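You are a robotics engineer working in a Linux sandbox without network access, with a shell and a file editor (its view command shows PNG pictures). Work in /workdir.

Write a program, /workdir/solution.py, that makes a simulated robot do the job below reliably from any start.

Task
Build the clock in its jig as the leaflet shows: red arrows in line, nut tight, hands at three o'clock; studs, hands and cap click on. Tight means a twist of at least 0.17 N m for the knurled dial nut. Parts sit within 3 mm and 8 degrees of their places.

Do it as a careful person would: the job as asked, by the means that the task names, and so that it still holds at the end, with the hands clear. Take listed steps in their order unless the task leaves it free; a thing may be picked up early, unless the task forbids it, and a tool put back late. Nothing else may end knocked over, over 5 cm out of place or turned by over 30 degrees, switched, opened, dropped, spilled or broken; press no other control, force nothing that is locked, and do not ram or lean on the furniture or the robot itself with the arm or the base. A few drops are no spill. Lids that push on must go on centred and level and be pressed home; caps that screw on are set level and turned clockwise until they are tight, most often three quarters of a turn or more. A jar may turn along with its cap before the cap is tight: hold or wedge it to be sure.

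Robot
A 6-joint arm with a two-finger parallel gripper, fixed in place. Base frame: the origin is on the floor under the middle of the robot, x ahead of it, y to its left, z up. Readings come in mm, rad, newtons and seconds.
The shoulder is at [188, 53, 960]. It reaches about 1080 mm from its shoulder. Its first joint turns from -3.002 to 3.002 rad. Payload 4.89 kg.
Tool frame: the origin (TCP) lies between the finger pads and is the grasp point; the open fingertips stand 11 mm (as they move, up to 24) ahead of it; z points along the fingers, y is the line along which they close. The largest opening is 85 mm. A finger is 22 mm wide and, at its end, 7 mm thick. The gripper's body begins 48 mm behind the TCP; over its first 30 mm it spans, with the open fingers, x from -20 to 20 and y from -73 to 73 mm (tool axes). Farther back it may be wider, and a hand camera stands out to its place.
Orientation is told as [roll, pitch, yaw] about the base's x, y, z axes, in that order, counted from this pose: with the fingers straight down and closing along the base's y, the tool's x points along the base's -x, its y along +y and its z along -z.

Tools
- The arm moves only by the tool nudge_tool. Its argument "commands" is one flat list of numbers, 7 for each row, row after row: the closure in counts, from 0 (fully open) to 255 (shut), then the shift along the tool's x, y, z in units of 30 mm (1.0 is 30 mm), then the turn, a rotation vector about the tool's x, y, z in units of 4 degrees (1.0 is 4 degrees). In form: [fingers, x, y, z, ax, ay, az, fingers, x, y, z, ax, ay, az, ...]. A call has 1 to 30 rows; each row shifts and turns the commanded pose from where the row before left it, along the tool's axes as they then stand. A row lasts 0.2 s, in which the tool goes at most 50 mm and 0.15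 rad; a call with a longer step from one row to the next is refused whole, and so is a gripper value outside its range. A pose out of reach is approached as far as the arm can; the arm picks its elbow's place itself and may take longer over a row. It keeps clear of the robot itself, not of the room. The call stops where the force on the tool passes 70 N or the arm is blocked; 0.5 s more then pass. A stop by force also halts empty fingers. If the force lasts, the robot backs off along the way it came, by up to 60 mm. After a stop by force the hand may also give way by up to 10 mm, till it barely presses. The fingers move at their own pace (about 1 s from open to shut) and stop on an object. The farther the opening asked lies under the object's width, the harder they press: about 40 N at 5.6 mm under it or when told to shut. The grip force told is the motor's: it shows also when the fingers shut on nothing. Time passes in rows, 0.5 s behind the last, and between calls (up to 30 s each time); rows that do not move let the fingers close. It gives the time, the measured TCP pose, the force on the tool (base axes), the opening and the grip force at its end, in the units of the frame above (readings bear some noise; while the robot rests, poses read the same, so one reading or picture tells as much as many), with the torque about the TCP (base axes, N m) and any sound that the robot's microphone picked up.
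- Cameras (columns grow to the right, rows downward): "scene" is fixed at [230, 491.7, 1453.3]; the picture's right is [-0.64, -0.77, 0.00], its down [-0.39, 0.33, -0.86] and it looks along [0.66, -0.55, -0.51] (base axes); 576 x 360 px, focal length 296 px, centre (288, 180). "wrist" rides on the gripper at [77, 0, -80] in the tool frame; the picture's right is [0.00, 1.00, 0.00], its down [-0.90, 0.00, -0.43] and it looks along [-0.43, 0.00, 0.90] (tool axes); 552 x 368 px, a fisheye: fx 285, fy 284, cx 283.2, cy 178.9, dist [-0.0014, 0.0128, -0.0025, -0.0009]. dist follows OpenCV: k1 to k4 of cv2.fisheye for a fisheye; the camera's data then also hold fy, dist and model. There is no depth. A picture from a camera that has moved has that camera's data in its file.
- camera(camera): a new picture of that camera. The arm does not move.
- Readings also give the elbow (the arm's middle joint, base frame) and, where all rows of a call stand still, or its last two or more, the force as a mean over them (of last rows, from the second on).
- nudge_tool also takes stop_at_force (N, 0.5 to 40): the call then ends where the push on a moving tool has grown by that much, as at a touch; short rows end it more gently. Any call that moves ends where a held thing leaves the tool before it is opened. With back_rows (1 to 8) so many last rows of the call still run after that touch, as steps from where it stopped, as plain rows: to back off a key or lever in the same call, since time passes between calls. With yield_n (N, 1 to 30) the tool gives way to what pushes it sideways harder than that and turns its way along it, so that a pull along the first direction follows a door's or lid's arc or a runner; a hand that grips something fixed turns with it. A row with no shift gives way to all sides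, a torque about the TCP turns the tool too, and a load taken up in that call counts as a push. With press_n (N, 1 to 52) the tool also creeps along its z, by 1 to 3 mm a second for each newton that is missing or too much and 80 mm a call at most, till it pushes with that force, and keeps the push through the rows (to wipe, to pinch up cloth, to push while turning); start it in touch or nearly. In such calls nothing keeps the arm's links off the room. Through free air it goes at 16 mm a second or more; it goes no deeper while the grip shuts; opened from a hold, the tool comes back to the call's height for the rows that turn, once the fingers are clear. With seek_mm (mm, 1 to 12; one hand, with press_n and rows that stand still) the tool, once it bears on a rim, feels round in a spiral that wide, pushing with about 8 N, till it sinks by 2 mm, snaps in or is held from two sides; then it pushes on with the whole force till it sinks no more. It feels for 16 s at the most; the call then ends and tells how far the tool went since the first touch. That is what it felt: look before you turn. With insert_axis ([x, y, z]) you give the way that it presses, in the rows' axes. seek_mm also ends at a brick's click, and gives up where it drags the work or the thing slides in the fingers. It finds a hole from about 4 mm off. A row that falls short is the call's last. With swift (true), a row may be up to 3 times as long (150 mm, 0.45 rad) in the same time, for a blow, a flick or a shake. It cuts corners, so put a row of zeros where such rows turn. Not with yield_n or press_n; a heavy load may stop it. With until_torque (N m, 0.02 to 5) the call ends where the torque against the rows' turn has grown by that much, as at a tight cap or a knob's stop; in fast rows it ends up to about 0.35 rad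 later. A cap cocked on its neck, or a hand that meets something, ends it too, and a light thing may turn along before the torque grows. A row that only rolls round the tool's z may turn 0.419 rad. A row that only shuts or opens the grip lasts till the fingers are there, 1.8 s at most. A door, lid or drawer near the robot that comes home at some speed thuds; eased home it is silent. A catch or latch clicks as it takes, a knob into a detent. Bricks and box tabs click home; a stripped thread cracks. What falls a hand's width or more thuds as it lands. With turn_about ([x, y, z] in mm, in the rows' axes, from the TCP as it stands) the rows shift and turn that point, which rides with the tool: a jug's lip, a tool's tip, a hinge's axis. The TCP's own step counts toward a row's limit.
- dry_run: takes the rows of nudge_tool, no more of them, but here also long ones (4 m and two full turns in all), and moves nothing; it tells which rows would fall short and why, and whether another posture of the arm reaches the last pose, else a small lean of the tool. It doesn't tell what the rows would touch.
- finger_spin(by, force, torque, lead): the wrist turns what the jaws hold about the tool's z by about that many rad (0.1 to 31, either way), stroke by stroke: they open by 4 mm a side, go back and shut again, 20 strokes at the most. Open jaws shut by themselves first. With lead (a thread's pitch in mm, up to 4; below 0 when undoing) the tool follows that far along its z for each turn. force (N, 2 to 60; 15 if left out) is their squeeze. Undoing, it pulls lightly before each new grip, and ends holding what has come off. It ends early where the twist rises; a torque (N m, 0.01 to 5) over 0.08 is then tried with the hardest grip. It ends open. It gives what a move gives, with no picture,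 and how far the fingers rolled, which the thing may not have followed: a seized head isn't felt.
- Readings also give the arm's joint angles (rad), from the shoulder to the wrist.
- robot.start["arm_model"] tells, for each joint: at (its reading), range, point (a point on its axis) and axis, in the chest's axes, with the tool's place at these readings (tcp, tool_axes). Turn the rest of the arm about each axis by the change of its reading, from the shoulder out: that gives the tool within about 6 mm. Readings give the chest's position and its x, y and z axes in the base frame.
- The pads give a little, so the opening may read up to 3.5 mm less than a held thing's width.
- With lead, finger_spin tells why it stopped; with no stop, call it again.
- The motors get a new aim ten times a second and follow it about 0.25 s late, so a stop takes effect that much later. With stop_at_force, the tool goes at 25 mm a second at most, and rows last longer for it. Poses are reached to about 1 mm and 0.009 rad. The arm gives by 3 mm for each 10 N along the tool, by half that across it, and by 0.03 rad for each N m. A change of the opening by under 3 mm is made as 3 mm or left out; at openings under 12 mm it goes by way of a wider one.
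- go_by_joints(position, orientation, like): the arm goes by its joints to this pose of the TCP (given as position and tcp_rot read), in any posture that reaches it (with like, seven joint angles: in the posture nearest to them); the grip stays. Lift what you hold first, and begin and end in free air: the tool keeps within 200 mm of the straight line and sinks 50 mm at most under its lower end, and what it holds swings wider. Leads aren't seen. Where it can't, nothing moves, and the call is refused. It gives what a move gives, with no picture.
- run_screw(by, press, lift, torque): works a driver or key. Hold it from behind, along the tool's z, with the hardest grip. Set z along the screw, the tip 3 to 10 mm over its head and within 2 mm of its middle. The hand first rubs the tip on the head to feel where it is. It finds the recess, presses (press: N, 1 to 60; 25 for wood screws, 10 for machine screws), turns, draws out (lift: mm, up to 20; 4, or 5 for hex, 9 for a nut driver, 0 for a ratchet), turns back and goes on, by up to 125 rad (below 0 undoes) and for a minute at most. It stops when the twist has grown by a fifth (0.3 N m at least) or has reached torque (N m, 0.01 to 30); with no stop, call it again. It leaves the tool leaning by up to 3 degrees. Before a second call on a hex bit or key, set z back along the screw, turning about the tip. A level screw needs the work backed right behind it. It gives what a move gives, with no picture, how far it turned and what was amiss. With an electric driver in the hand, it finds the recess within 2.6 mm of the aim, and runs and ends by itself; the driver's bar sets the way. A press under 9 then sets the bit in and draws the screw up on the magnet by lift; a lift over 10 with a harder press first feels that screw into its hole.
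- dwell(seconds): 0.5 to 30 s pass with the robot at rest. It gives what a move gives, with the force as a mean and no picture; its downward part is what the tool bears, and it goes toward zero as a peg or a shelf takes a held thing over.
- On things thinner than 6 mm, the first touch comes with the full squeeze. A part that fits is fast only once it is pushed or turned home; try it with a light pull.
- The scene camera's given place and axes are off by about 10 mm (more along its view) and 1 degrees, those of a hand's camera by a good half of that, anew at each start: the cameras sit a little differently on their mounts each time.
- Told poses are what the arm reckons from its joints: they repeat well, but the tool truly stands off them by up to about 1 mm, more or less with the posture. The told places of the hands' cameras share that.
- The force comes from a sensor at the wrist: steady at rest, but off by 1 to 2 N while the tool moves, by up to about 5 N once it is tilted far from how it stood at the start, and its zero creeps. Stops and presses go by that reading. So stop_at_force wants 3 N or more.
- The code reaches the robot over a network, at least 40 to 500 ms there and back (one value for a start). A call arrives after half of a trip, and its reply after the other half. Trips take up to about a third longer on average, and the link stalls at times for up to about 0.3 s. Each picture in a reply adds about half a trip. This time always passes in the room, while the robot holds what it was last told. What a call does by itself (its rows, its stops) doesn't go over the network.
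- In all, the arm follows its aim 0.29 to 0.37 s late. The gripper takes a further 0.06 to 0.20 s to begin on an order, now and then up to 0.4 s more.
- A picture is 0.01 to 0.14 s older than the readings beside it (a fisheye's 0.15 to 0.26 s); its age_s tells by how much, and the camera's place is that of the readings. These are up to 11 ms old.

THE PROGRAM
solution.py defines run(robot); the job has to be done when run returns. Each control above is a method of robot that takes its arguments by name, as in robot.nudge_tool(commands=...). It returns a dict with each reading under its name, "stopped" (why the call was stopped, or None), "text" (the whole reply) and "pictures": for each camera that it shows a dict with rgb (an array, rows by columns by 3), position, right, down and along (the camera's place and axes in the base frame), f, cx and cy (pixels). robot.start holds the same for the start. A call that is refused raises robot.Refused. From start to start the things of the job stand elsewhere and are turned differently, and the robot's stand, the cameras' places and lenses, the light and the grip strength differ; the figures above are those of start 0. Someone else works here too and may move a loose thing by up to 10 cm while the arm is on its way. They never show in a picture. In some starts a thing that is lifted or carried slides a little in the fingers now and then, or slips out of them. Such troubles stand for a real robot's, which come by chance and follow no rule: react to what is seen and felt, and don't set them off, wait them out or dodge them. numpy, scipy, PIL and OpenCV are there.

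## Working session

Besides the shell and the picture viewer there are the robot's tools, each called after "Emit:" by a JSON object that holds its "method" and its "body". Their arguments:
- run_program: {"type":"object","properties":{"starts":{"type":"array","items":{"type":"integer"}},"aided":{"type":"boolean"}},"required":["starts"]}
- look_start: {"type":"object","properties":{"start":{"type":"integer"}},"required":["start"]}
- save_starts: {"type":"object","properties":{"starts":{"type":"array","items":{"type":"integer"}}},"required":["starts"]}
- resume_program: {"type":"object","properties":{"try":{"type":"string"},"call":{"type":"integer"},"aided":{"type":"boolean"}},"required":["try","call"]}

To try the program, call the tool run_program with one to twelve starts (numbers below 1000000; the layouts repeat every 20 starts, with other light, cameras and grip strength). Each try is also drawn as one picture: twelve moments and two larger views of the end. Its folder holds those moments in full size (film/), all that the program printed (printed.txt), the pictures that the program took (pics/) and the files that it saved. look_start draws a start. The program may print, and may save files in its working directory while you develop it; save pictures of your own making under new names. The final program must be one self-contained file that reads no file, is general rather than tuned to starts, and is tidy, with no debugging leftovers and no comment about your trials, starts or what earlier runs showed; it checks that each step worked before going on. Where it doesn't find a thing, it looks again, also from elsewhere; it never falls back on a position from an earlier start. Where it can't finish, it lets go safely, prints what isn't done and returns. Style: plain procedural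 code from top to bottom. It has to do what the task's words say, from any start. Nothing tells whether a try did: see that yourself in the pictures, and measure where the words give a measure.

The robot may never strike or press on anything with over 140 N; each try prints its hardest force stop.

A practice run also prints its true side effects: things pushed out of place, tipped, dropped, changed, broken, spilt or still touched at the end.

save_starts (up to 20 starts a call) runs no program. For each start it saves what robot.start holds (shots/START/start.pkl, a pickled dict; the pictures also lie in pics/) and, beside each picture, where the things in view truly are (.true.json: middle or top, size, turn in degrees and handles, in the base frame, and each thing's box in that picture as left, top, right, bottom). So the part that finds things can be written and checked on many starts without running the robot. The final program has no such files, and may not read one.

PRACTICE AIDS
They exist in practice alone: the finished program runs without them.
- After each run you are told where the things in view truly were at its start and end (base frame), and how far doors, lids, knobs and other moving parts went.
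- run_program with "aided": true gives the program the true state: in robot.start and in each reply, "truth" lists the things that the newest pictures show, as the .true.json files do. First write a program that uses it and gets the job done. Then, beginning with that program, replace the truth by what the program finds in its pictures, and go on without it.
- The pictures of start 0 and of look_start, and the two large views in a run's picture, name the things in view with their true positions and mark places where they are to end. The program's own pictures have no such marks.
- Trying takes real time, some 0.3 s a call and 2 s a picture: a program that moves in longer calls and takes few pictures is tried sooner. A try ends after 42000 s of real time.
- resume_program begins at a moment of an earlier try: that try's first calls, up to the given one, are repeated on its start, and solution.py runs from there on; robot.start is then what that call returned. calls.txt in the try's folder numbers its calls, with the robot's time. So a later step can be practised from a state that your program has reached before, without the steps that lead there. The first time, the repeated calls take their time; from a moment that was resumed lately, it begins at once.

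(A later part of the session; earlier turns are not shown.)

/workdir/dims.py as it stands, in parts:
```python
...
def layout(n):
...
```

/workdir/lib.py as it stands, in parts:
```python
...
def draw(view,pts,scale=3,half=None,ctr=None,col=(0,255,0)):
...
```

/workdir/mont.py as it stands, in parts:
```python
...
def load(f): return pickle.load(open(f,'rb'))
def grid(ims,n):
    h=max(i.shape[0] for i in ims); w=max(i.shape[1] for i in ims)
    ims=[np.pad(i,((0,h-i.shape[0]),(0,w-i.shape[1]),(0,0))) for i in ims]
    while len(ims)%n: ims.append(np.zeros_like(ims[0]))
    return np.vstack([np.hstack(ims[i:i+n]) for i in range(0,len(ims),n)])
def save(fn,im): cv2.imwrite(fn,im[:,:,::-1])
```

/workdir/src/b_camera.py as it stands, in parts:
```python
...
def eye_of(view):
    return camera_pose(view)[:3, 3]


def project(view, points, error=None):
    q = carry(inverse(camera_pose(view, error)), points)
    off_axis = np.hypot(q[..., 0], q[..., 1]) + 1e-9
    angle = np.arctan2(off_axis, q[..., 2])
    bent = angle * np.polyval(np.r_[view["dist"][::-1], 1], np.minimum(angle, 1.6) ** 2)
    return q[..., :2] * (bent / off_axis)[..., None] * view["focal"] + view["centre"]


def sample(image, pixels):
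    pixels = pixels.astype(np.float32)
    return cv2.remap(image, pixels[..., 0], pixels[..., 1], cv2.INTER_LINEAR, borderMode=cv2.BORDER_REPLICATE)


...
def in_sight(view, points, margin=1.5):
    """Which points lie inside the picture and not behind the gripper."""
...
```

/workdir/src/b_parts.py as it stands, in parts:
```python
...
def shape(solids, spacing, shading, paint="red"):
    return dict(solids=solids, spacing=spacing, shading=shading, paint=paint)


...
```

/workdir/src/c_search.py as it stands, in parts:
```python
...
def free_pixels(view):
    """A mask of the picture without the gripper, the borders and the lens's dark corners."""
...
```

Emit:
{"method": "run_program", "body": {"starts": [70,71,72,73,74,75,76,77,78,79], "aided": true}}

```text
start 70: the program ran to its end; ended at 77 s after 63 calls; force stops 0; side effects: none; picture: runs/020_start70/film.png
truly, at the start (base frame, mm): clock movement middle [474.0, -529.0, 768.0], turned -70.0 degrees; clock hanger middle [639.0, -280.0, 745.0], turned -37.0 degrees; poured dial middle [481.0, 38.0, 771.0], turned -34.0 degrees; knurled dial nut middle [429.0, -182.0, 744.0], turned 78.0 degrees; twelve stud middle [425.0, -325.0, 747.0], turned -114.0 degrees; hour stud middle [648.0, -558.0, 747.0], turned 123.0 degrees; hour stud middle [709.0, -396.0, 747.0], turned -50.0 degrees; hour stud middle [415.0, -379.0, 747.0], turned 147.0 degrees; short hour hand middle [610.0, -418.0, 759.0], turned -87.0 degrees; long minute hand middle [622.0, -494.0, 759.0], turned -87.0 degrees; centre cap middle [506.0, -356.0, 745.0], turned -109.0 degrees; clock parts board middle [600.0, -425.0, 753.0], turned -87.0 degrees
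truly, at the end (base frame, mm): clock movement middle [474.0, -529.0, 768.0], turned -70.0 degrees; clock hanger middle [639.0, -280.0, 745.0], turned -37.0 degrees; poured dial middle [481.0, 38.0, 771.0], turned -34.0 degrees; hour stud middle [648.0, -558.0, 747.0], turned 123.0 degrees; hour stud middle [709.0, -396.0, 747.0], turned -50.0 degrees; short hour hand middle [610.0, -418.0, 759.0], turned -87.0 degrees; long minute hand middle [622.0, -494.0, 759.0], turned -87.0 degrees; clock parts board middle [600.0, -425.0, 753.0], turned -87.0 degrees
mount [ 0.41 -0.69  4.58] [-0.38 -0.99  0.25] jig [ 560.29 -149.26  748.38] [0.1 0.1 0. ] 0.8 8
10

start 71: the program ran to its end; ended at 88 s after 63 calls; force stops 0; side effects: none; picture: runs/020_start71/film.png
truly, at the start (base frame, mm): clock movement middle [556.0, -327.0, 768.0], turned 96.0 degrees; clock hanger middle [512.0, -478.0, 745.0], turned 59.0 degrees; poured dial middle [732.0, 32.0, 771.0], turned -102.0 degrees; knurled dial nut middle [620.0, -444.0, 744.0], turned 161.0 degrees; twelve stud middle [667.0, -645.0, 747.0], turned 154.0 degrees; hour stud middle [480.0, -367.0, 747.0], turned -92.0 degrees; hour stud middle [766.0, -181.0, 755.0], turned 45.0 degrees; hour stud middle [821.0, -357.0, 747.0], turned -59.0 degrees; short hour hand middle [740.0, -439.0, 759.0], turned -89.0 degrees; long minute hand middle [750.0, -515.0, 759.0], turned -89.0 degrees; centre cap middle [557.0, -95.0, 746.0], turned -85.0 degrees
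truly, at the end (base frame, mm): clock movement middle [556.0, -327.0, 768.0], turned 96.0 degrees; clock hanger middle [512.0, -478.0, 745.0], turned 59.0 degrees; poured dial middle [732.0, 32.0, 771.0], turned -102.0 degrees; knurled dial nut middle [620.0, -444.0, 744.0], turned 161.0 degrees; twelve stud middle [667.0, -645.0, 747.0], turned 154.0 degrees; hour stud middle [480.0, -367.0, 747.0], turned -92.0 degrees; hour stud middle [821.0, -357.0, 747.0], turned -59.0 degrees; short hour hand middle [740.0, -439.0, 759.0], turned -89.0 degrees; long minute hand middle [750.0, -515.0, 759.0], turned -89.0 degrees; clock parts board middle [730.0, -446.0, 753.0], turned -89.0 degrees; clock leaflet middle [956.0, -294.0, 873.0], turned -93.0 degrees
mount [ 6.57 -2.37 -5.24] [-0.02  0.66 -0.23] jig [ 659.45 -199.68  748.95] [ 0.  -0.   0.1] 0.8 8
10

start 72: the program ran to its end; ended at 88 s after 63 calls; force stops 0; side effects: none; picture: runs/020_start72/film.png
truly, at the start (base frame, mm): clock movement middle [663.0, -535.0, 768.0], turned -92.0 degrees; clock hanger middle [585.0, -325.0, 745.0], turned 115.0 degrees; poured dial middle [654.0, 18.0, 771.0], turned -37.0 degrees; knurled dial nut middle [529.0, -394.0, 744.0], turned -27.0 degrees; twelve stud middle [658.0, -253.0, 755.0], turned 102.0 degrees; hour stud middle [862.0, -231.0, 747.0], turned -121.0 degrees; hour stud middle [608.0, -453.0, 747.0], turned 131.0 degrees; hour stud middle [849.0, -281.0, 747.0], turned 170.0 degrees; long minute hand middle [857.0, -484.0, 759.0], turned -83.0 degrees; centre cap middle [726.0, -381.0, 745.0], turned 147.0 degrees
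truly, at the end (base frame, mm): clock movement middle [663.0, -535.0, 768.0], turned -92.0 degrees; clock hanger middle [585.0, -325.0, 745.0], turned 115.0 degrees; poured dial middle [654.0, 18.0, 771.0], turned -37.0 degrees; short hour hand middle [839.0, -410.0, 759.0], turned -83.0 degrees; long minute hand middle [857.0, -484.0, 759.0], turned -83.0 degrees; clock parts board middle [830.0, -417.0, 753.0], turned -83.0 degrees
mount [-1.7   0.51 -5.55] [0.26 0.73 0.38] jig [ 710.46 -199.37  748.95] [-0.  -0.1  0.1] 0.82 8
10

start 73: the program ran to its end; ended at 84 s after 63 calls; force stops 0; side effects: none; picture: runs/020_start73/film.png
truly, at the start (base frame, mm): clock movement middle [640.0, -326.0, 768.0], turned 26.0 degrees; clock hanger middle [936.0, -609.0, 745.0], turned 84.0 degrees; poured dial middle [776.0, 47.0, 771.0], turned -89.0 degrees; knurled dial nut middle [562.0, -454.0, 744.0], turned -12.0 degrees; twelve stud middle [792.0, -427.0, 747.0], turned -5.0 degrees; hour stud middle [764.0, -153.0, 755.0], turned -142.0 degrees; hour stud middle [601.0, -206.0, 747.0], turned 15.0 degrees; hour stud middle [706.0, -637.0, 747.0], turned -168.0 degrees; short hour hand middle [731.0, -491.0, 759.0], turned -76.0 degrees; long minute hand middle [758.0, -562.0, 759.0], turned -76.0 degrees; centre cap middle [549.0, -562.0, 746.0], turned -67.0 degrees
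truly, at the end (base frame, mm): clock movement middle [640.0, -326.0, 768.0], turned 26.0 degrees; clock hanger middle [936.0, -609.0, 745.0], turned 84.0 degrees; poured dial middle [776.0, 47.0, 771.0], turned -89.0 degrees; twelve stud middle [792.0, -427.0, 747.0], turned -5.0 degrees; hour stud middle [706.0, -637.0, 747.0], turned -168.0 degrees; short hour hand middle [731.0, -491.0, 759.0], turned -76.0 degrees; long minute hand middle [758.0, -562.0, 759.0], turned -76.0 degrees; clock parts board middle [723.0, -499.0, 753.0], turned -76.0 degrees; clock leaflet middle [1002.0, -292.0, 873.0], turned -86.0 degrees
mount [ 2.11 -2.91  7.37] [-0.4  -0.46  0.11] jig [ 710.09 -199.35  748.44] [ 0.  -0.1  0. ] 0.84 8
10

start 74: the program ran to its end; ended at 104 s after 63 calls; force stops 0; side effects: none; picture: runs/020_start74/film.png
truly, at the start (base frame, mm): clock movement middle [453.0, -355.0, 768.0], turned 49.0 degrees; clock hanger middle [730.0, -90.0, 753.0], turned -20.0 degrees; poured dial middle [499.0, 113.0, 771.0], turned -97.0 degrees; knurled dial nut middle [526.0, -209.0, 744.0], turned 63.0 degrees; twelve stud middle [603.0, -50.0, 755.0], turned 118.0 degrees; hour stud middle [667.0, -152.0, 755.0], turned 172.0 degrees; hour stud middle [658.0, -528.0, 747.0], turned -32.0 degrees; hour stud middle [439.0, -488.0, 747.0], turned -32.0 degrees; short hour hand middle [609.0, -363.0, 759.0], turned -90.0 degrees; long minute hand middle [618.0, -439.0, 759.0], turned -90.0 degrees; centre cap middle [716.0, -290.0, 745.0], turned 76.0 degrees
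truly, at the end (base frame, mm): clock movement middle [453.0, -355.0, 768.0], turned 49.0 degrees; knurled dial nut middle [526.0, -209.0, 744.0], turned 63.0 degrees; hour stud middle [658.0, -528.0, 747.0], turned -32.0 degrees; hour stud middle [439.0, -488.0, 747.0], turned -32.0 degrees; short hour hand middle [609.0, -363.0, 759.0], turned -90.0 degrees; long minute hand middle [618.0, -439.0, 759.0], turned -90.0 degrees; centre cap middle [716.0, -290.0, 745.0], turned 76.0 degrees; clock parts board middle [599.0, -369.0, 753.0], turned -90.0 degrees
mount [-7.37 -2.05  7.07] [ 0.24  0.01 -0.  ] jig [609.55 -99.37 748.11] [0.  0.1 0.1] 0.74 8
10

start 75: the program ran to its end; ended at 88 s after 63 calls; force stops 0; side effects: none; picture: runs/020_start75/film.png
truly, at the start (base frame, mm): clock movement middle [554.0, -307.0, 768.0], turned 83.0 degrees; clock hanger middle [575.0, -510.0, 745.0], turned -123.0 degrees; poured dial middle [661.0, -22.0, 771.0], turned -38.0 degrees; knurled dial nut middle [554.0, -437.0, 744.0], turned 84.0 degrees; twelve stud middle [604.0, -584.0, 747.0], turned 147.0 degrees; hour stud middle [841.0, -143.0, 747.0], turned 138.0 degrees; hour stud middle [848.0, -632.0, 747.0], turned 151.0 degrees; hour stud middle [581.0, -650.0, 747.0], turned -102.0 degrees; short hour hand middle [792.0, -479.0, 759.0], turned -72.0 degrees; long minute hand middle [823.0, -549.0, 759.0], turned -72.0 degrees; centre cap middle [595.0, -381.0, 746.0], turned -74.0 degrees
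truly, at the end (base frame, mm): clock movement middle [554.0, -307.0, 768.0], turned 83.0 degrees; clock hanger middle [575.0, -510.0, 745.0], turned -123.0 degrees; poured dial middle [661.0, -22.0, 771.0], turned -38.0 degrees; hour stud middle [848.0, -632.0, 747.0], turned 151.0 degrees; hour stud middle [581.0, -650.0, 747.0], turned -102.0 degrees; short hour hand middle [792.0, -479.0, 759.0], turned -72.0 degrees; long minute hand middle [823.0, -549.0, 759.0], turned -72.0 degrees; clock parts board middle [784.0, -488.0, 753.0], turned -72.0 degrees
mount [ 5.52 -2.08 -4.38] [-0.58 -0.23  0.45] jig [ 709.83 -249.52  748.17] [-0. -0.  0.] 0.81 8
10

start 76: the program ran to its end; ended at 81 s after 63 calls; force stops 0; side effects: none; picture: runs/020_start76/film.png
truly, at the start (base frame, mm): clock movement middle [567.0, -262.0, 768.0], turned 147.0 degrees; clock hanger middle [527.0, -86.0, 751.0], turned -98.0 degrees; poured dial middle [704.0, 139.0, 771.0], turned -50.0 degrees; knurled dial nut middle [600.0, -377.0, 744.0], turned -159.0 degrees; twelve stud middle [469.0, -408.0, 747.0], turned 49.0 degrees; hour stud middle [656.0, -16.0, 755.0], turned -52.0 degrees; hour stud middle [664.0, -509.0, 747.0], turned 95.0 degrees; hour stud middle [614.0, -42.0, 755.0], turned 23.0 degrees; short hour hand middle [758.0, -344.0, 759.0], turned -98.0 degrees; long minute hand middle [756.0, -421.0, 759.0], turned -98.0 degrees; centre cap middle [471.0, -331.0, 746.0], turned 162.0 degrees
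truly, at the end (base frame, mm): clock movement middle [567.0, -262.0, 768.0], turned 147.0 degrees; clock hanger middle [527.0, -86.0, 751.0], turned -98.0 degrees; poured dial middle [704.0, 139.0, 771.0], turned -50.0 degrees; knurled dial nut middle [600.0, -377.0, 744.0], turned -159.0 degrees; twelve stud middle [469.0, -408.0, 747.0], turned 49.0 degrees; hour stud middle [664.0, -509.0, 747.0], turned 95.0 degrees; short hour hand middle [758.0, -344.0, 759.0], turned -98.0 degrees; long minute hand middle [756.0, -421.0, 759.0], turned -98.0 degrees; clock parts board middle [747.0, -349.0, 753.0], turned -98.0 degrees
mount [-7.95  1.88  6.91] [ 0.22 -0.03 -0.67] jig [610.01 -49.61 748.73] [ 0.1 -0.1 -0. ] 0.8 8
10

start 77: the program ran to its end; ended at 90 s after 63 calls; force stops 0; side effects: none; picture: runs/020_start77/film.png
truly, at the start (base frame, mm): clock movement middle [619.0, -327.0, 768.0], turned -111.0 degrees; clock hanger middle [599.0, -490.0, 745.0], turned 57.0 degrees; poured dial middle [631.0, 0.0, 771.0], turned -31.0 degrees; knurled dial nut middle [478.0, -455.0, 744.0], turned -115.0 degrees; twelve stud middle [587.0, -565.0, 747.0], turned -57.0 degrees; hour stud middle [707.0, -629.0, 747.0], turned 36.0 degrees; hour stud middle [725.0, -221.0, 755.0], turned -175.0 degrees; hour stud middle [494.0, -255.0, 747.0], turned 51.0 degrees; long minute hand middle [755.0, -554.0, 759.0], turned -92.0 degrees; centre cap middle [466.0, -597.0, 746.0], turned 173.0 degrees; clock parts board middle [738.0, -484.0, 753.0], turned -92.0 degrees
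truly, at the end (base frame, mm): clock movement middle [619.0, -327.0, 768.0], turned -111.0 degrees; clock hanger middle [599.0, -490.0, 745.0], turned 57.0 degrees; knurled dial nut middle [478.0, -455.0, 744.0], turned -115.0 degrees; twelve stud middle [587.0, -565.0, 747.0], turned -57.0 degrees; hour stud middle [707.0, -629.0, 747.0], turned 36.0 degrees; short hour hand middle [749.0, -478.0, 759.0], turned -92.0 degrees; long minute hand middle [755.0, -554.0, 759.0], turned -92.0 degrees; clock parts board middle [738.0, -484.0, 753.0], turned -92.0 degrees
mount [-7.17 -2.32  5.32] [-0.25  0.27  0.02] jig [ 660.13 -199.68  748.57] [0.  0.  0.1] 0.82 8
10

start 78: the program ran to its end; ended at 81 s after 63 calls; force stops 0; side effects: none; picture: runs/020_start78/film.png
truly, at the start (base frame, mm): clock movement middle [613.0, -584.0, 768.0], turned -81.0 degrees; clock hanger middle [862.0, -311.0, 745.0], turned -9.0 degrees; poured dial middle [683.0, 120.0, 771.0], turned -32.0 degrees; knurled dial nut middle [668.0, -267.0, 744.0], turned 160.0 degrees; twelve stud middle [600.0, -434.0, 747.0], turned -63.0 degrees; hour stud middle [554.0, -427.0, 747.0], turned -118.0 degrees; hour stud middle [725.0, -600.0, 747.0], turned -115.0 degrees; short hour hand middle [758.0, -418.0, 759.0], turned -104.0 degrees; long minute hand middle [748.0, -494.0, 759.0], turned -104.0 degrees
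truly, at the end (base frame, mm): clock movement middle [613.0, -584.0, 768.0], turned -81.0 degrees; clock hanger middle [862.0, -311.0, 745.0], turned -9.0 degrees; poured dial middle [683.0, 120.0, 771.0], turned -32.0 degrees; hour stud middle [725.0, -600.0, 747.0], turned -115.0 degrees; short hour hand middle [758.0, -418.0, 759.0], turned -104.0 degrees; long minute hand middle [748.0, -494.0, 759.0], turned -104.0 degrees; clock parts board middle [747.0, -422.0, 753.0], turned -104.0 degrees
mount [-2.43 -1.38  0.29] [-0.29  0.28 -0.16] jig [ 709.96 -149.32  748.27] [-0.  0.  0.] 0.81 8
10

start 79: the program ran to its end; ended at 84 s after 63 calls; force stops 0; side effects: none; picture: runs/020_start79/film.png
truly, at the start (base frame, mm): clock movement middle [472.0, -210.0, 768.0], turned 174.0 degrees; clock hanger middle [468.0, -560.0, 745.0], turned 109.0 degrees; poured dial middle [561.0, 2.0, 771.0], turned -36.0 degrees; knurled dial nut middle [514.0, -416.0, 744.0], turned -160.0 degrees; twelve stud middle [759.0, -343.0, 747.0], turned -86.0 degrees; hour stud middle [800.0, -151.0, 747.0], turned -31.0 degrees; hour stud middle [568.0, -350.0, 747.0], turned -176.0 degrees; hour stud middle [704.0, -355.0, 747.0], turned -31.0 degrees; short hour hand middle [667.0, -495.0, 759.0], turned -100.0 degrees; long minute hand middle [662.0, -571.0, 759.0], turned -100.0 degrees; centre cap middle [511.0, -328.0, 746.0], turned 31.0 degrees; clock parts board middle [656.0, -499.0, 753.0], turned -100.0 degrees; clock leaflet middle [925.0, -302.0, 873.0], turned -93.0 degrees
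truly, at the end (base frame, mm): clock movement middle [472.0, -210.0, 768.0], turned 174.0 degrees; clock hanger middle [468.0, -560.0, 745.0], turned 109.0 degrees; poured dial middle [561.0, 2.0, 771.0], turned -36.0 degrees; hour stud middle [704.0, -355.0, 747.0], turned -31.0 degrees; short hour hand middle [667.0, -495.0, 759.0], turned -100.0 degrees; long minute hand middle [662.0, -571.0, 759.0], turned -100.0 degrees; clock parts board middle [656.0, -499.0, 753.0], turned -100.0 degrees
mount [-7.52  3.9  -4.37] [-0.08  0.57 -0.15] jig [ 609.07 -199.83  748.06] [ 0.1  0.1 -0. ] 0.77 8
10
```

```bash
cd /workdir && cat dims.py mont.py && ls runs/019_start60
```

```text
from lib import *
np.set_printoptions(suppress=True,linewidth=200,precision=2)
def fitdims(views,make,d0,T,spread,reaches=(4,3,2,2,1.5,1.5),dsp=2.0,blockers=()):
    """fit dimension dict + pose by finite differences: sample points are matched by nearest neighbour"""
    from scipy.spatial import cKDTree
    keys=list(d0); d=np.array([d0[k] for k in keys],float); dd0=d.copy()
    spread=np.array(spread,float)*[1,1,1,*[np.pi/180]*3]; step=np.zeros(6)
    for reach in reaches:
        sh=make(**dict(zip(keys,d)))
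        tr=[t for t in (trace_edges(v,sh,stepped(T,step),reach,blockers) for v in views) if t]
        for t in tr:
            eye=carry(inverse(stepped(T,step)),eye_of(t['view'])); sp=max(np.linalg.norm(eye)/140,sh['spacing']); J=[]
            for i in range(len(d)):
                e=d.copy(); e[i]+=.002
                q=edge_points(make(**dict(zip(keys,e)))['solids'],eye,sp)[0]
                dist,j=cKDTree(q).query(t['local']); J.append((q[j]-t['local'])*(dist<.02)[:,None]/.002)
            t['J']=np.array(J); t['l0']=t['local'].copy()
        def mis(x):
            for t in tr: t['local']=t['l0']+np.tensordot(x[6:]-d,t['J'],1)
            return edge_misses(tr,stepped(T,x[:6]))
        w=np.concatenate([t['weight']*t['trust'] for t in tr])/4
        x=solve_robustly(mis,np.r_[step,d],w,np.r_[0*step,dd0],np.r_[spread,np.full(len(d),dsp)],.5*reach)
        step,d=x[:6],x[6:]
    Tn=stepped(T,step); out=dict(zip(keys,np.round(d,2).tolist()))
    print(out,'\n pose',Tn[:3,3],Rotation.from_matrix(Tn[:3,:3]).as_euler('xyz',degrees=True),'support %.2f'%support(tr))
    return make(**out),Tn
def show(views,sh,T,half,scale,ctr=(0,0,0),sp=1.5):
    o=[]
    for v in views:
        p=carry(T,edge_points(sh['solids'],carry(inverse(T),eye_of(v)),sp)[0]); p=p[in_sight(v,p)]
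        o.append(draw(v,p,scale,half,carry(T,ctr)))
    return o
import json
def layout(n):
    out=[]
    src=[json.load(open(f))['things'] for f in glob.glob(f'/workdir/shots/{n%20}/pics/*.true.json')]
    for d in glob.glob(f'/workdir/runs/00[45]_start{20+n%20}'): src+=[load(f)['truth'] or [] for f in sorted(glob.glob(d+'/*.pkl'))]
    for ts in src:
        for t in ts:
            if not any(t['name']==o['name'] and (t['name']!='hour stud' or np.linalg.norm(np.subtract(t['centre'],o['centre']))<5) for o in out): out.append(t)
    return out
import cv2,numpy as np,glob,pickle,sys
def load(f): return pickle.load(open(f,'rb'))
def grid(ims,n):
    h=max(i.shape[0] for i in ims); w=max(i.shape[1] for i in ims)
    ims=[np.pad(i,((0,h-i.shape[0]),(0,w-i.shape[1]),(0,0))) for i in ims]
    while len(ims)%n: ims.append(np.zeros_like(ims[0]))
    return np.vstack([np.hstack(ims[i:i+n]) for i in range(0,len(ims),n)])
def save(fn,im): cv2.imwrite(fn,im[:,:,::-1])
calls.txt
film
film.png
log.txt
pics
printed.txt
solution.py
state.pkl
v0003over.pkl
v0006over.pkl
v0009over.pkl
v0012cal.pkl
v0015cal.pkl
v0018cal.pkl
v0021cal.pkl
v0024cal.pkl
v0027cal.pkl
v0030cal.pkl
v0033cal.pkl
v0036sur.pkl
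v0039sur.pkl
v0042sur.pkl
v0045sur.pkl
v0048sur.pkl
v0051sur.pkl
v0054sur.pkl
v0057sur.pkl
v0060sur.pkl
v0063sur.pkl
```

```bash
cd /workdir && cat > data.py <<'E'
from dims import *
def truths(s):
    out=layout(s)
    for d in glob.glob(f'/workdir/runs/0[12][90]_start{60+s%20}'):
        for f in sorted(glob.glob(d+'/v*.pkl')):
            for t in load(f)['truth'] or []:
                if not any(t['name']==o['name'] and (t['name']!='hour stud' or np.linalg.norm(np.subtract(t['centre'],o['centre']))<5) for o in out): out.append(t)
    return out
def get(s):
    d=glob.glob(f'/workdir/runs/0[12][90]_start{s}')[0]
    st=load(d+'/state.pkl'); mount[:]=st['mount']; cast[:]=st['cast']
    V={k:[load(f) for f in sorted(glob.glob(d+f'/v*{k}.pkl'))] for k in ('over','cal','sur')}
    for k in V:
        for v in V[k]: v.pop('free',None)
    return st,V
def mosaic(views,area,level,cell):
    x0,x1,y0,y1=area
    P=np.stack(np.meshgrid(np.arange(x1,x0,-cell),np.arange(y1,y0,-cell),[level],indexing='ij'),-1)[:,:,0]
    best=np.zeros(P.shape[:2]); out=np.zeros((*P.shape[:2],3),np.uint8)
    for v in views:
        r=eye_of(v)-P; d=np.linalg.norm(r,axis=-1); px=project(v,P)
        w=(r[...,2]/d)**4*(300/d)**3*sample(free_pixels(v),px)
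        m=w>best; out[m]=sample(v['rgb'],px)[m]; best=np.maximum(best,w)
    return out
E
cat > t1.py <<'E'
from data import *
o=[]
for s in (60,61,65,67):
    st,V=get(s); x,y=st['J'][:2,3]
    o.append(mosaic(V['sur']+V['cal']+V['over'],(x-320,x+480,y-750,y+750),740,1.6))
save('v/a.png',grid(o,2))
st,V=get(61); save('v/b.png',grid([v['rgb'] for v in V['sur']+V['over'][:2]],3))
E
python t1.py
```

```text
(no output)
```

View /workdir/v/a.png

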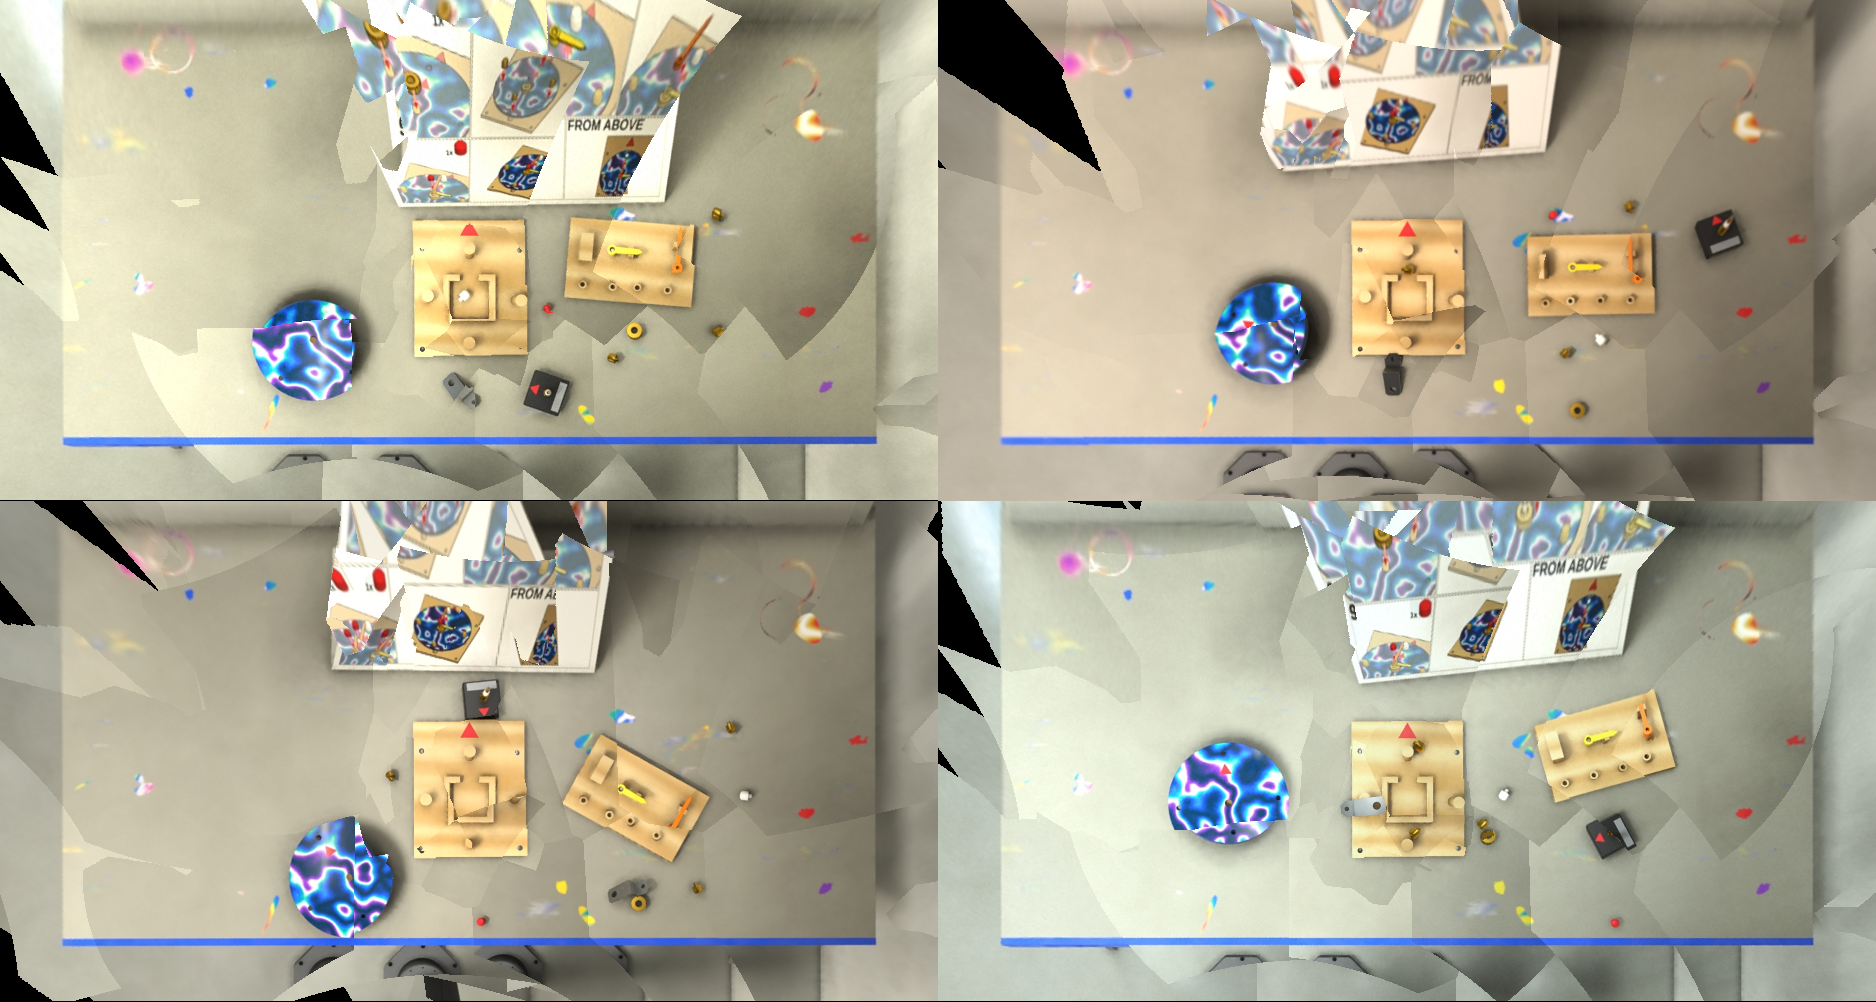

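View /workdir/v/b.png

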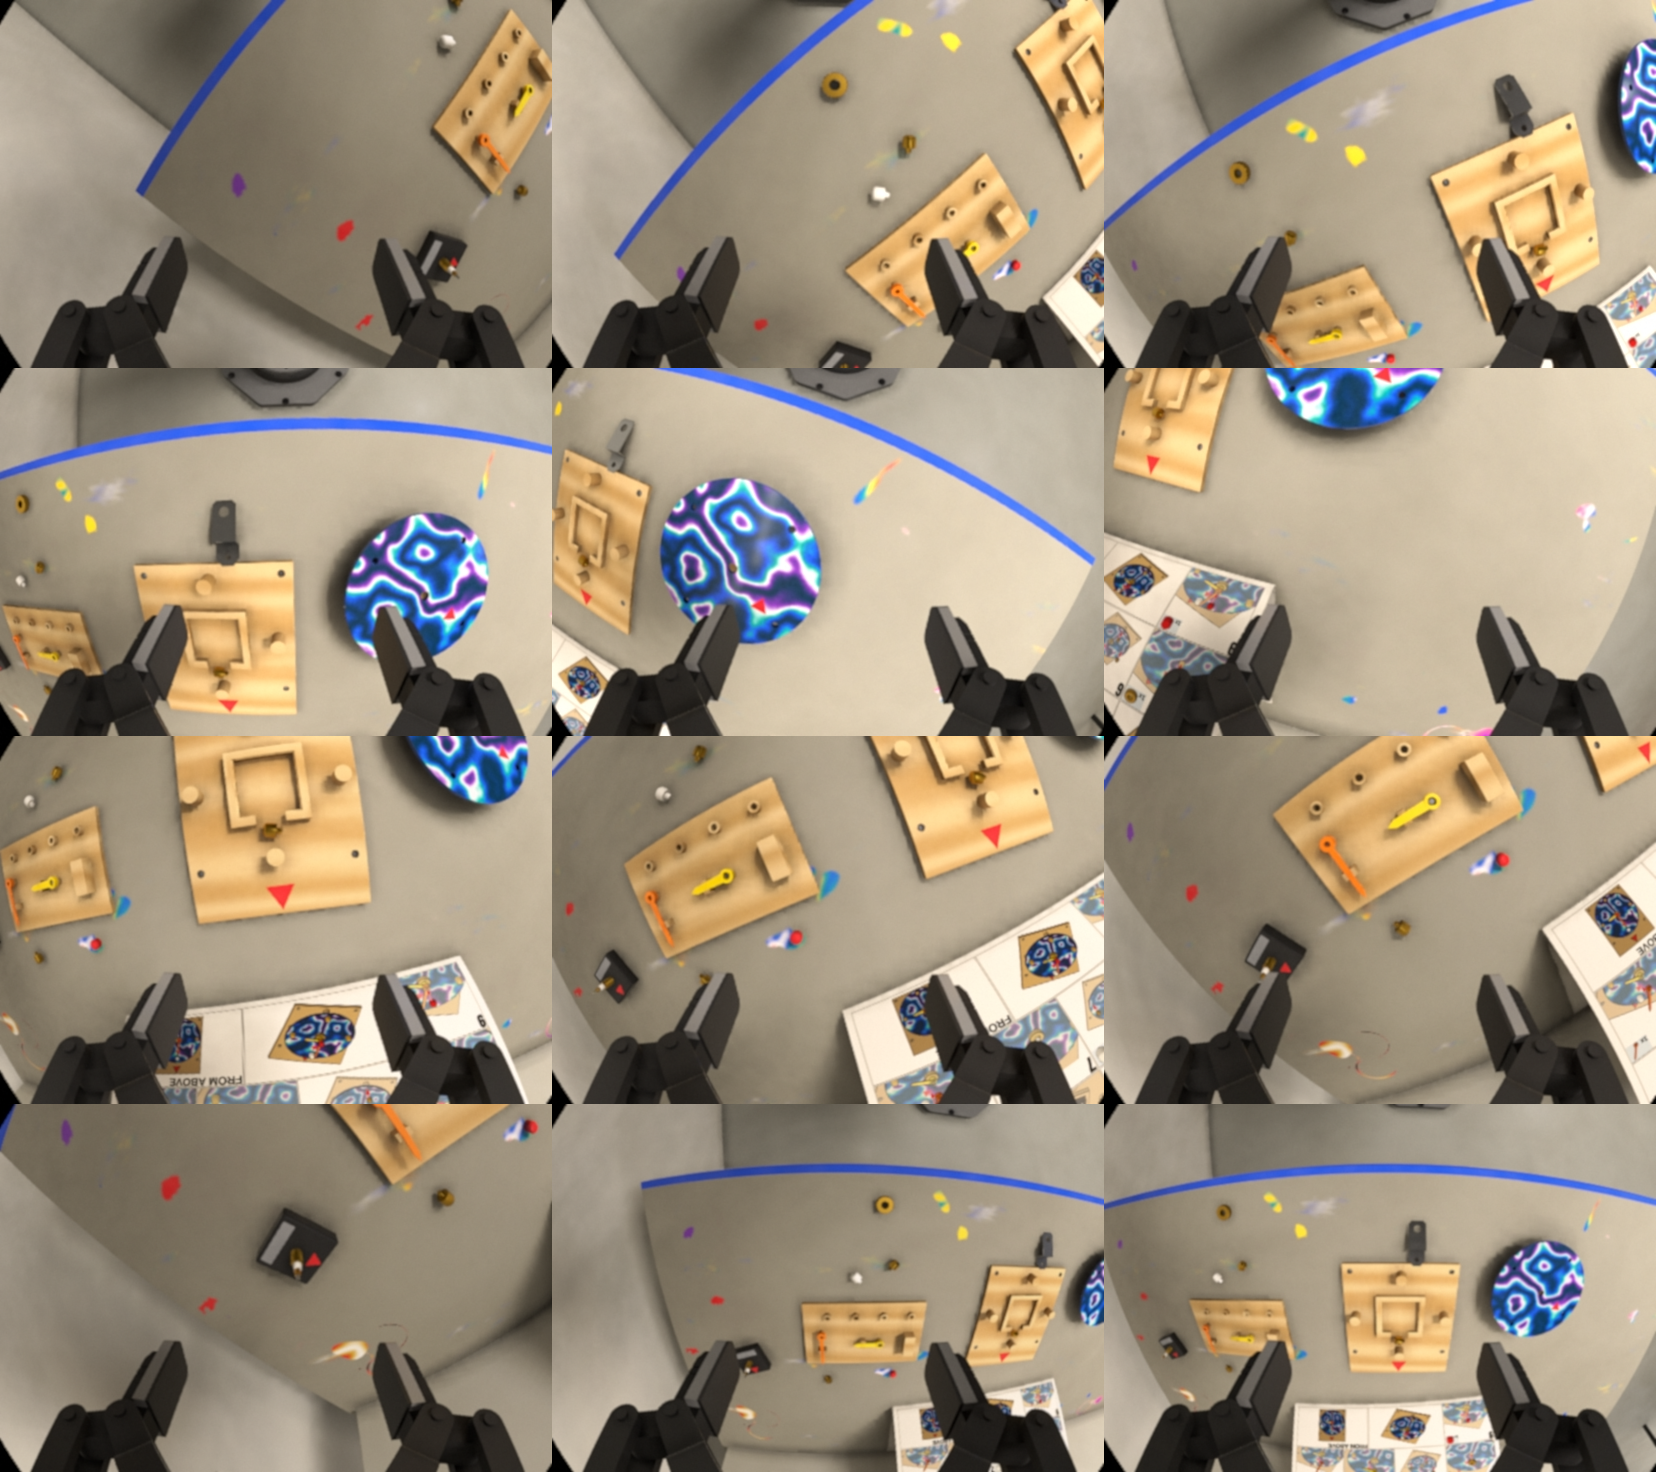

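```bash
cd /workdir && cat > t1.py <<'E'
from data import *
o=[]
for s in range(60,80):
    st,V=get(s); x,y=st['J'][:2,3]
    T=truths(s)
    print(s,np.round([x,y]),len(T),' | '.join(f"{t['name'][-6:]} {t['centre'][0]-x:.0f},{t['centre'][1]-y:.0f},{t['centre'][2]:.0f} y{t['yaw']:.0f} t{t['tilt']:.0f}" for t in T if any(k in t['name'] for k in('hanger','stud','cap','nut','movement'))))
    c=[t for t in T if 'hanger' in t['name']][0]['centre']
    vs=[v for v in V['sur']+V['cal'] if in_sight(v,np.array([c]),8)[0]]
    vs.sort(key=lambda v:np.linalg.norm(eye_of(v)-c))
    for v in (vs+vs)[:2]:
        im=draw(v,[],2,50,np.array(c,float)); cv2.putText(im,str(s),(2,14),0,.5,(0,255,0)); o.append(im)
save('v/a.png',grid(o,8))
E
python t1.py
```

```text
60 [ 710. -199.] 14 vement -149,-123,768 y-19 t0 | hanger -146,12,745 y133 t22 | al nut -52,-266,744 y8 t0 | r stud 128,-398,747 y72 t90 | r stud -95,-234,747 y71 t90 | r stud -48,-393,747 y128 t90 | e hand 72,-329,759 y-95 t0 | re cap -13,-125,745 y-40 t0 | e stud 6,7,755 y-138 t90
61 [ 660. -101.] 14 vement 100,-493,768 y-70 t0 | hanger -119,23,745 y-89 t23 | al nut -175,-271,744 y-44 t0 | e stud -64,-307,747 y-139 t90 | r stud 45,1,755 y-102 t90 | r stud 145,-352,747 y22 t90 | r stud -85,-253,747 y137 t90 | e hand 61,-360,759 y-89 t0 | re cap 135,-230,745 y-49 t0
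62 [ 560. -150.] 14 vement -145,-71,768 y162 t0 | hanger -106,-313,745 y25 t22 | al nut -162,-281,744 y0 t0 | r stud -14,-301,755 y39 t90 | r stud 128,-300,747 y38 t90 | e hand 47,-373,759 y-90 t0 | re cap -105,-216,745 y20 t0 | e stud 50,-87,755 y-26 t90 | r stud 63,-131,747 y150 t90
63 [ 710. -200.] 14 vement -100,-412,768 y122 t0 | hanger 136,-98,745 y-26 t22 | al nut -63,-178,744 y-80 t0 | r stud -19,-441,747 y-17 t90 | r stud -66,-273,747 y-130 t90 | e hand 125,-381,759 y-81 t0 | e stud 113,-171,747 y134 t90 | r stud -109,34,747 y-52 t90 | re cap -131,-176,746 y46 t0
64 [ 659. -100.] 14 vement -148,-361,768 y24 t0 | hanger -88,-273,745 y47 t22 | al nut 106,-162,744 y-157 t0 | e stud 81,-442,747 y-178 t90 | r stud -49,-207,747 y100 t90 | r stud -141,-170,747 y-112 t90 | r stud -11,-399,747 y-24 t90 | e hand 109,-371,759 y-79 t0 | re cap -95,-207,745 y-155 t0
65 [611. -50.] 14 vement 156,-18,768 y96 t0 | hanger -144,-254,749 y-166 t34 | al nut -164,-271,744 y38 t0 | e stud 9,-442,747 y85 t90 | r stud 38,123,747 y43 t90 | r stud -140,-361,747 y-159 t90 | e hand -15,-336,759 y-119 t0 | re cap -193,-20,745 y-95 t0 | r stud 115,-419,747 y-159 t90
66 [ 760. -150.] 14 vement 36,-150,768 y-67 t0 | hanger 79,-237,753 y-174 t24 | al nut -157,-59,744 y-109 t0 | e stud 68,27,755 y177 t90 | r stud 76,-22,755 y147 t90 | r stud -16,47,755 y145 t90 | r stud -27,-161,747 y127 t90 | e hand 46,-379,759 y-91 t0 | re cap -128,-164,746 y-31 t0
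67 [ 711. -201.] 14 vement -57,-322,768 y28 t0 | hanger -12,75,760 y7 t7 | al nut -58,-127,744 y-168 t0 | e stud 10,-154,747 y148 t90 | r stud 82,-15,755 y-122 t90 | r stud -53,-11,755 y123 t90 | r stud -35,-118,747 y127 t90 | e hand 121,-376,759 y-74 t0 | re cap -195,-330,745 y12 t0
68 [711. -49.] 14 vement -154,-81,768 y140 t0 | hanger -92,-351,745 y-24 t22 | al nut -135,-242,744 y99 t0 | e stud -38,-267,747 y-133 t90 | r stud -195,-193,747 y-174 t90 | r stud -52,-39,755 y157 t90 | r stud -117,-261,747 y-42 t90 | e hand 97,-390,759 y-106 t0 | re cap 37,-139,746 y-178 t0
69 [ 759. -200.] 14 vement -155,-250,768 y92 t0 | hanger -158,-20,745 y-131 t22 | al nut -66,-130,744 y173 t0 | e stud -123,-328,747 y68 t90 | r stud 108,44,755 y96 t90 | r stud -116,-167,747 y38 t90 | r stud -175,-118,747 y-42 t90 | e hand 77,-299,759 y-82 t0 | re cap -54,-270,746 y170 t0
70 [ 560. -149.] 14 vement -86,-381,768 y-70 t0 | hanger 79,-131,745 y-37 t22 | al nut -131,-33,744 y78 t0 | e stud -136,-176,747 y-114 t90 | r stud 88,-409,747 y123 t90 | r stud 149,-247,747 y-50 t90 | r stud -146,-230,747 y147 t90 | e hand 62,-345,759 y-87 t0 | re cap -54,-207,745 y-109 t0
71 [ 659. -200.] 14 vement -103,-127,768 y96 t0 | hanger -147,-278,745 y59 t22 | al nut -39,-244,744 y161 t0 | e stud 8,-445,747 y154 t90 | r stud -179,-167,747 y-92 t90 | r stud 162,-157,747 y-59 t90 | e hand 91,-315,759 y-89 t0 | re cap -102,105,746 y-85 t0 | r stud 107,19,755 y45 t90
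72 [ 710. -199.] 14 vement -47,-336,768 y-92 t0 | hanger -125,-126,745 y115 t22 | al nut -181,-195,744 y-27 t0 | e stud -52,-54,755 y102 t90 | r stud 152,-32,747 y-121 t90 | r stud -102,-254,747 y131 t90 | e hand 147,-285,759 y-83 t0 | re cap 16,-182,745 y147 t0 | r stud 139,-82,747 y170 t90
73 [ 710. -199.] 14 vement -70,-127,768 y26 t0 | hanger 226,-410,745 y84 t22 | al nut -148,-255,744 y-12 t0 | e stud 82,-228,747 y-5 t90 | r stud -109,-7,747 y15 t90 | r stud -4,-438,747 y-168 t90 | e hand 48,-363,759 y-76 t0 | re cap -161,-363,746 y-67 t0 | r stud 54,46,755 y-142 t90
74 [610. -99.] 14 vement -157,-256,768 y49 t0 | hanger 120,9,753 y-20 t22 | al nut -84,-110,744 y63 t0 | e stud -7,49,755 y118 t90 | r stud 57,-53,755 y172 t90 | r stud 48,-429,747 y-32 t90 | r stud -171,-389,747 y-32 t90 | e hand 8,-340,759 y-90 t0 | re cap 106,-191,745 y76 t0
75 [ 710. -250.] 14 vement -155,-56,768 y83 t0 | hanger -135,-260,745 y-123 t22 | al nut -156,-187,744 y84 t0 | e stud -105,-333,747 y147 t90 | r stud 131,107,747 y138 t90 | r stud 139,-381,747 y152 t90 | r stud -129,-400,747 y-102 t90 | e hand 114,-298,759 y-72 t0 | re cap -115,-131,746 y-74 t0
76 [610. -50.] 14 vement -43,-212,768 y147 t0 | hanger -83,-36,751 y-98 t33 | al nut -10,-327,744 y-159 t0 | e stud -141,-358,747 y49 t90 | r stud 46,34,755 y-52 t93 | r stud 54,-459,747 y95 t90 | r stud 4,8,755 y23 t90 | e hand 146,-371,759 y-98 t0 | re cap -139,-281,746 y162 t0
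77 [ 660. -200.] 14 vement -41,-127,768 y-111 t0 | hanger -60,-290,745 y57 t22 | al nut -182,-255,744 y-115 t0 | e stud -72,-364,747 y-57 t90 | r stud 48,-428,747 y36 t90 | r stud -166,-54,747 y51 t90 | e hand 95,-354,759 y-92 t0 | re cap -194,-397,746 y173 t0 | r stud 65,-21,755 y-175 t90
78 [ 710. -149.] 14 vement -97,-435,768 y-81 t0 | hanger 152,-162,745 y-9 t22 | al nut -42,-118,744 y160 t0 | e stud -110,-285,747 y-63 t90 | r stud -156,-278,747 y-118 t90 | r stud 15,-451,747 y-115 t90 | r stud 5,-15,755 y-117 t90 | e hand 38,-345,759 y-104 t0 | re cap 86,-122,746 y-131 t0
79 [ 609. -200.] 14 vement -137,-10,768 y174 t0 | hanger -141,-360,745 y109 t22 | al nut -95,-216,744 y-160 t0 | e stud 150,-143,747 y-86 t90 | r stud 191,49,747 y-31 t90 | r stud -41,-150,747 y-176 t90 | r stud 95,-155,747 y-31 t90 | e hand 53,-371,759 y-100 t0 | re cap -98,-128,746 y31 t0
```

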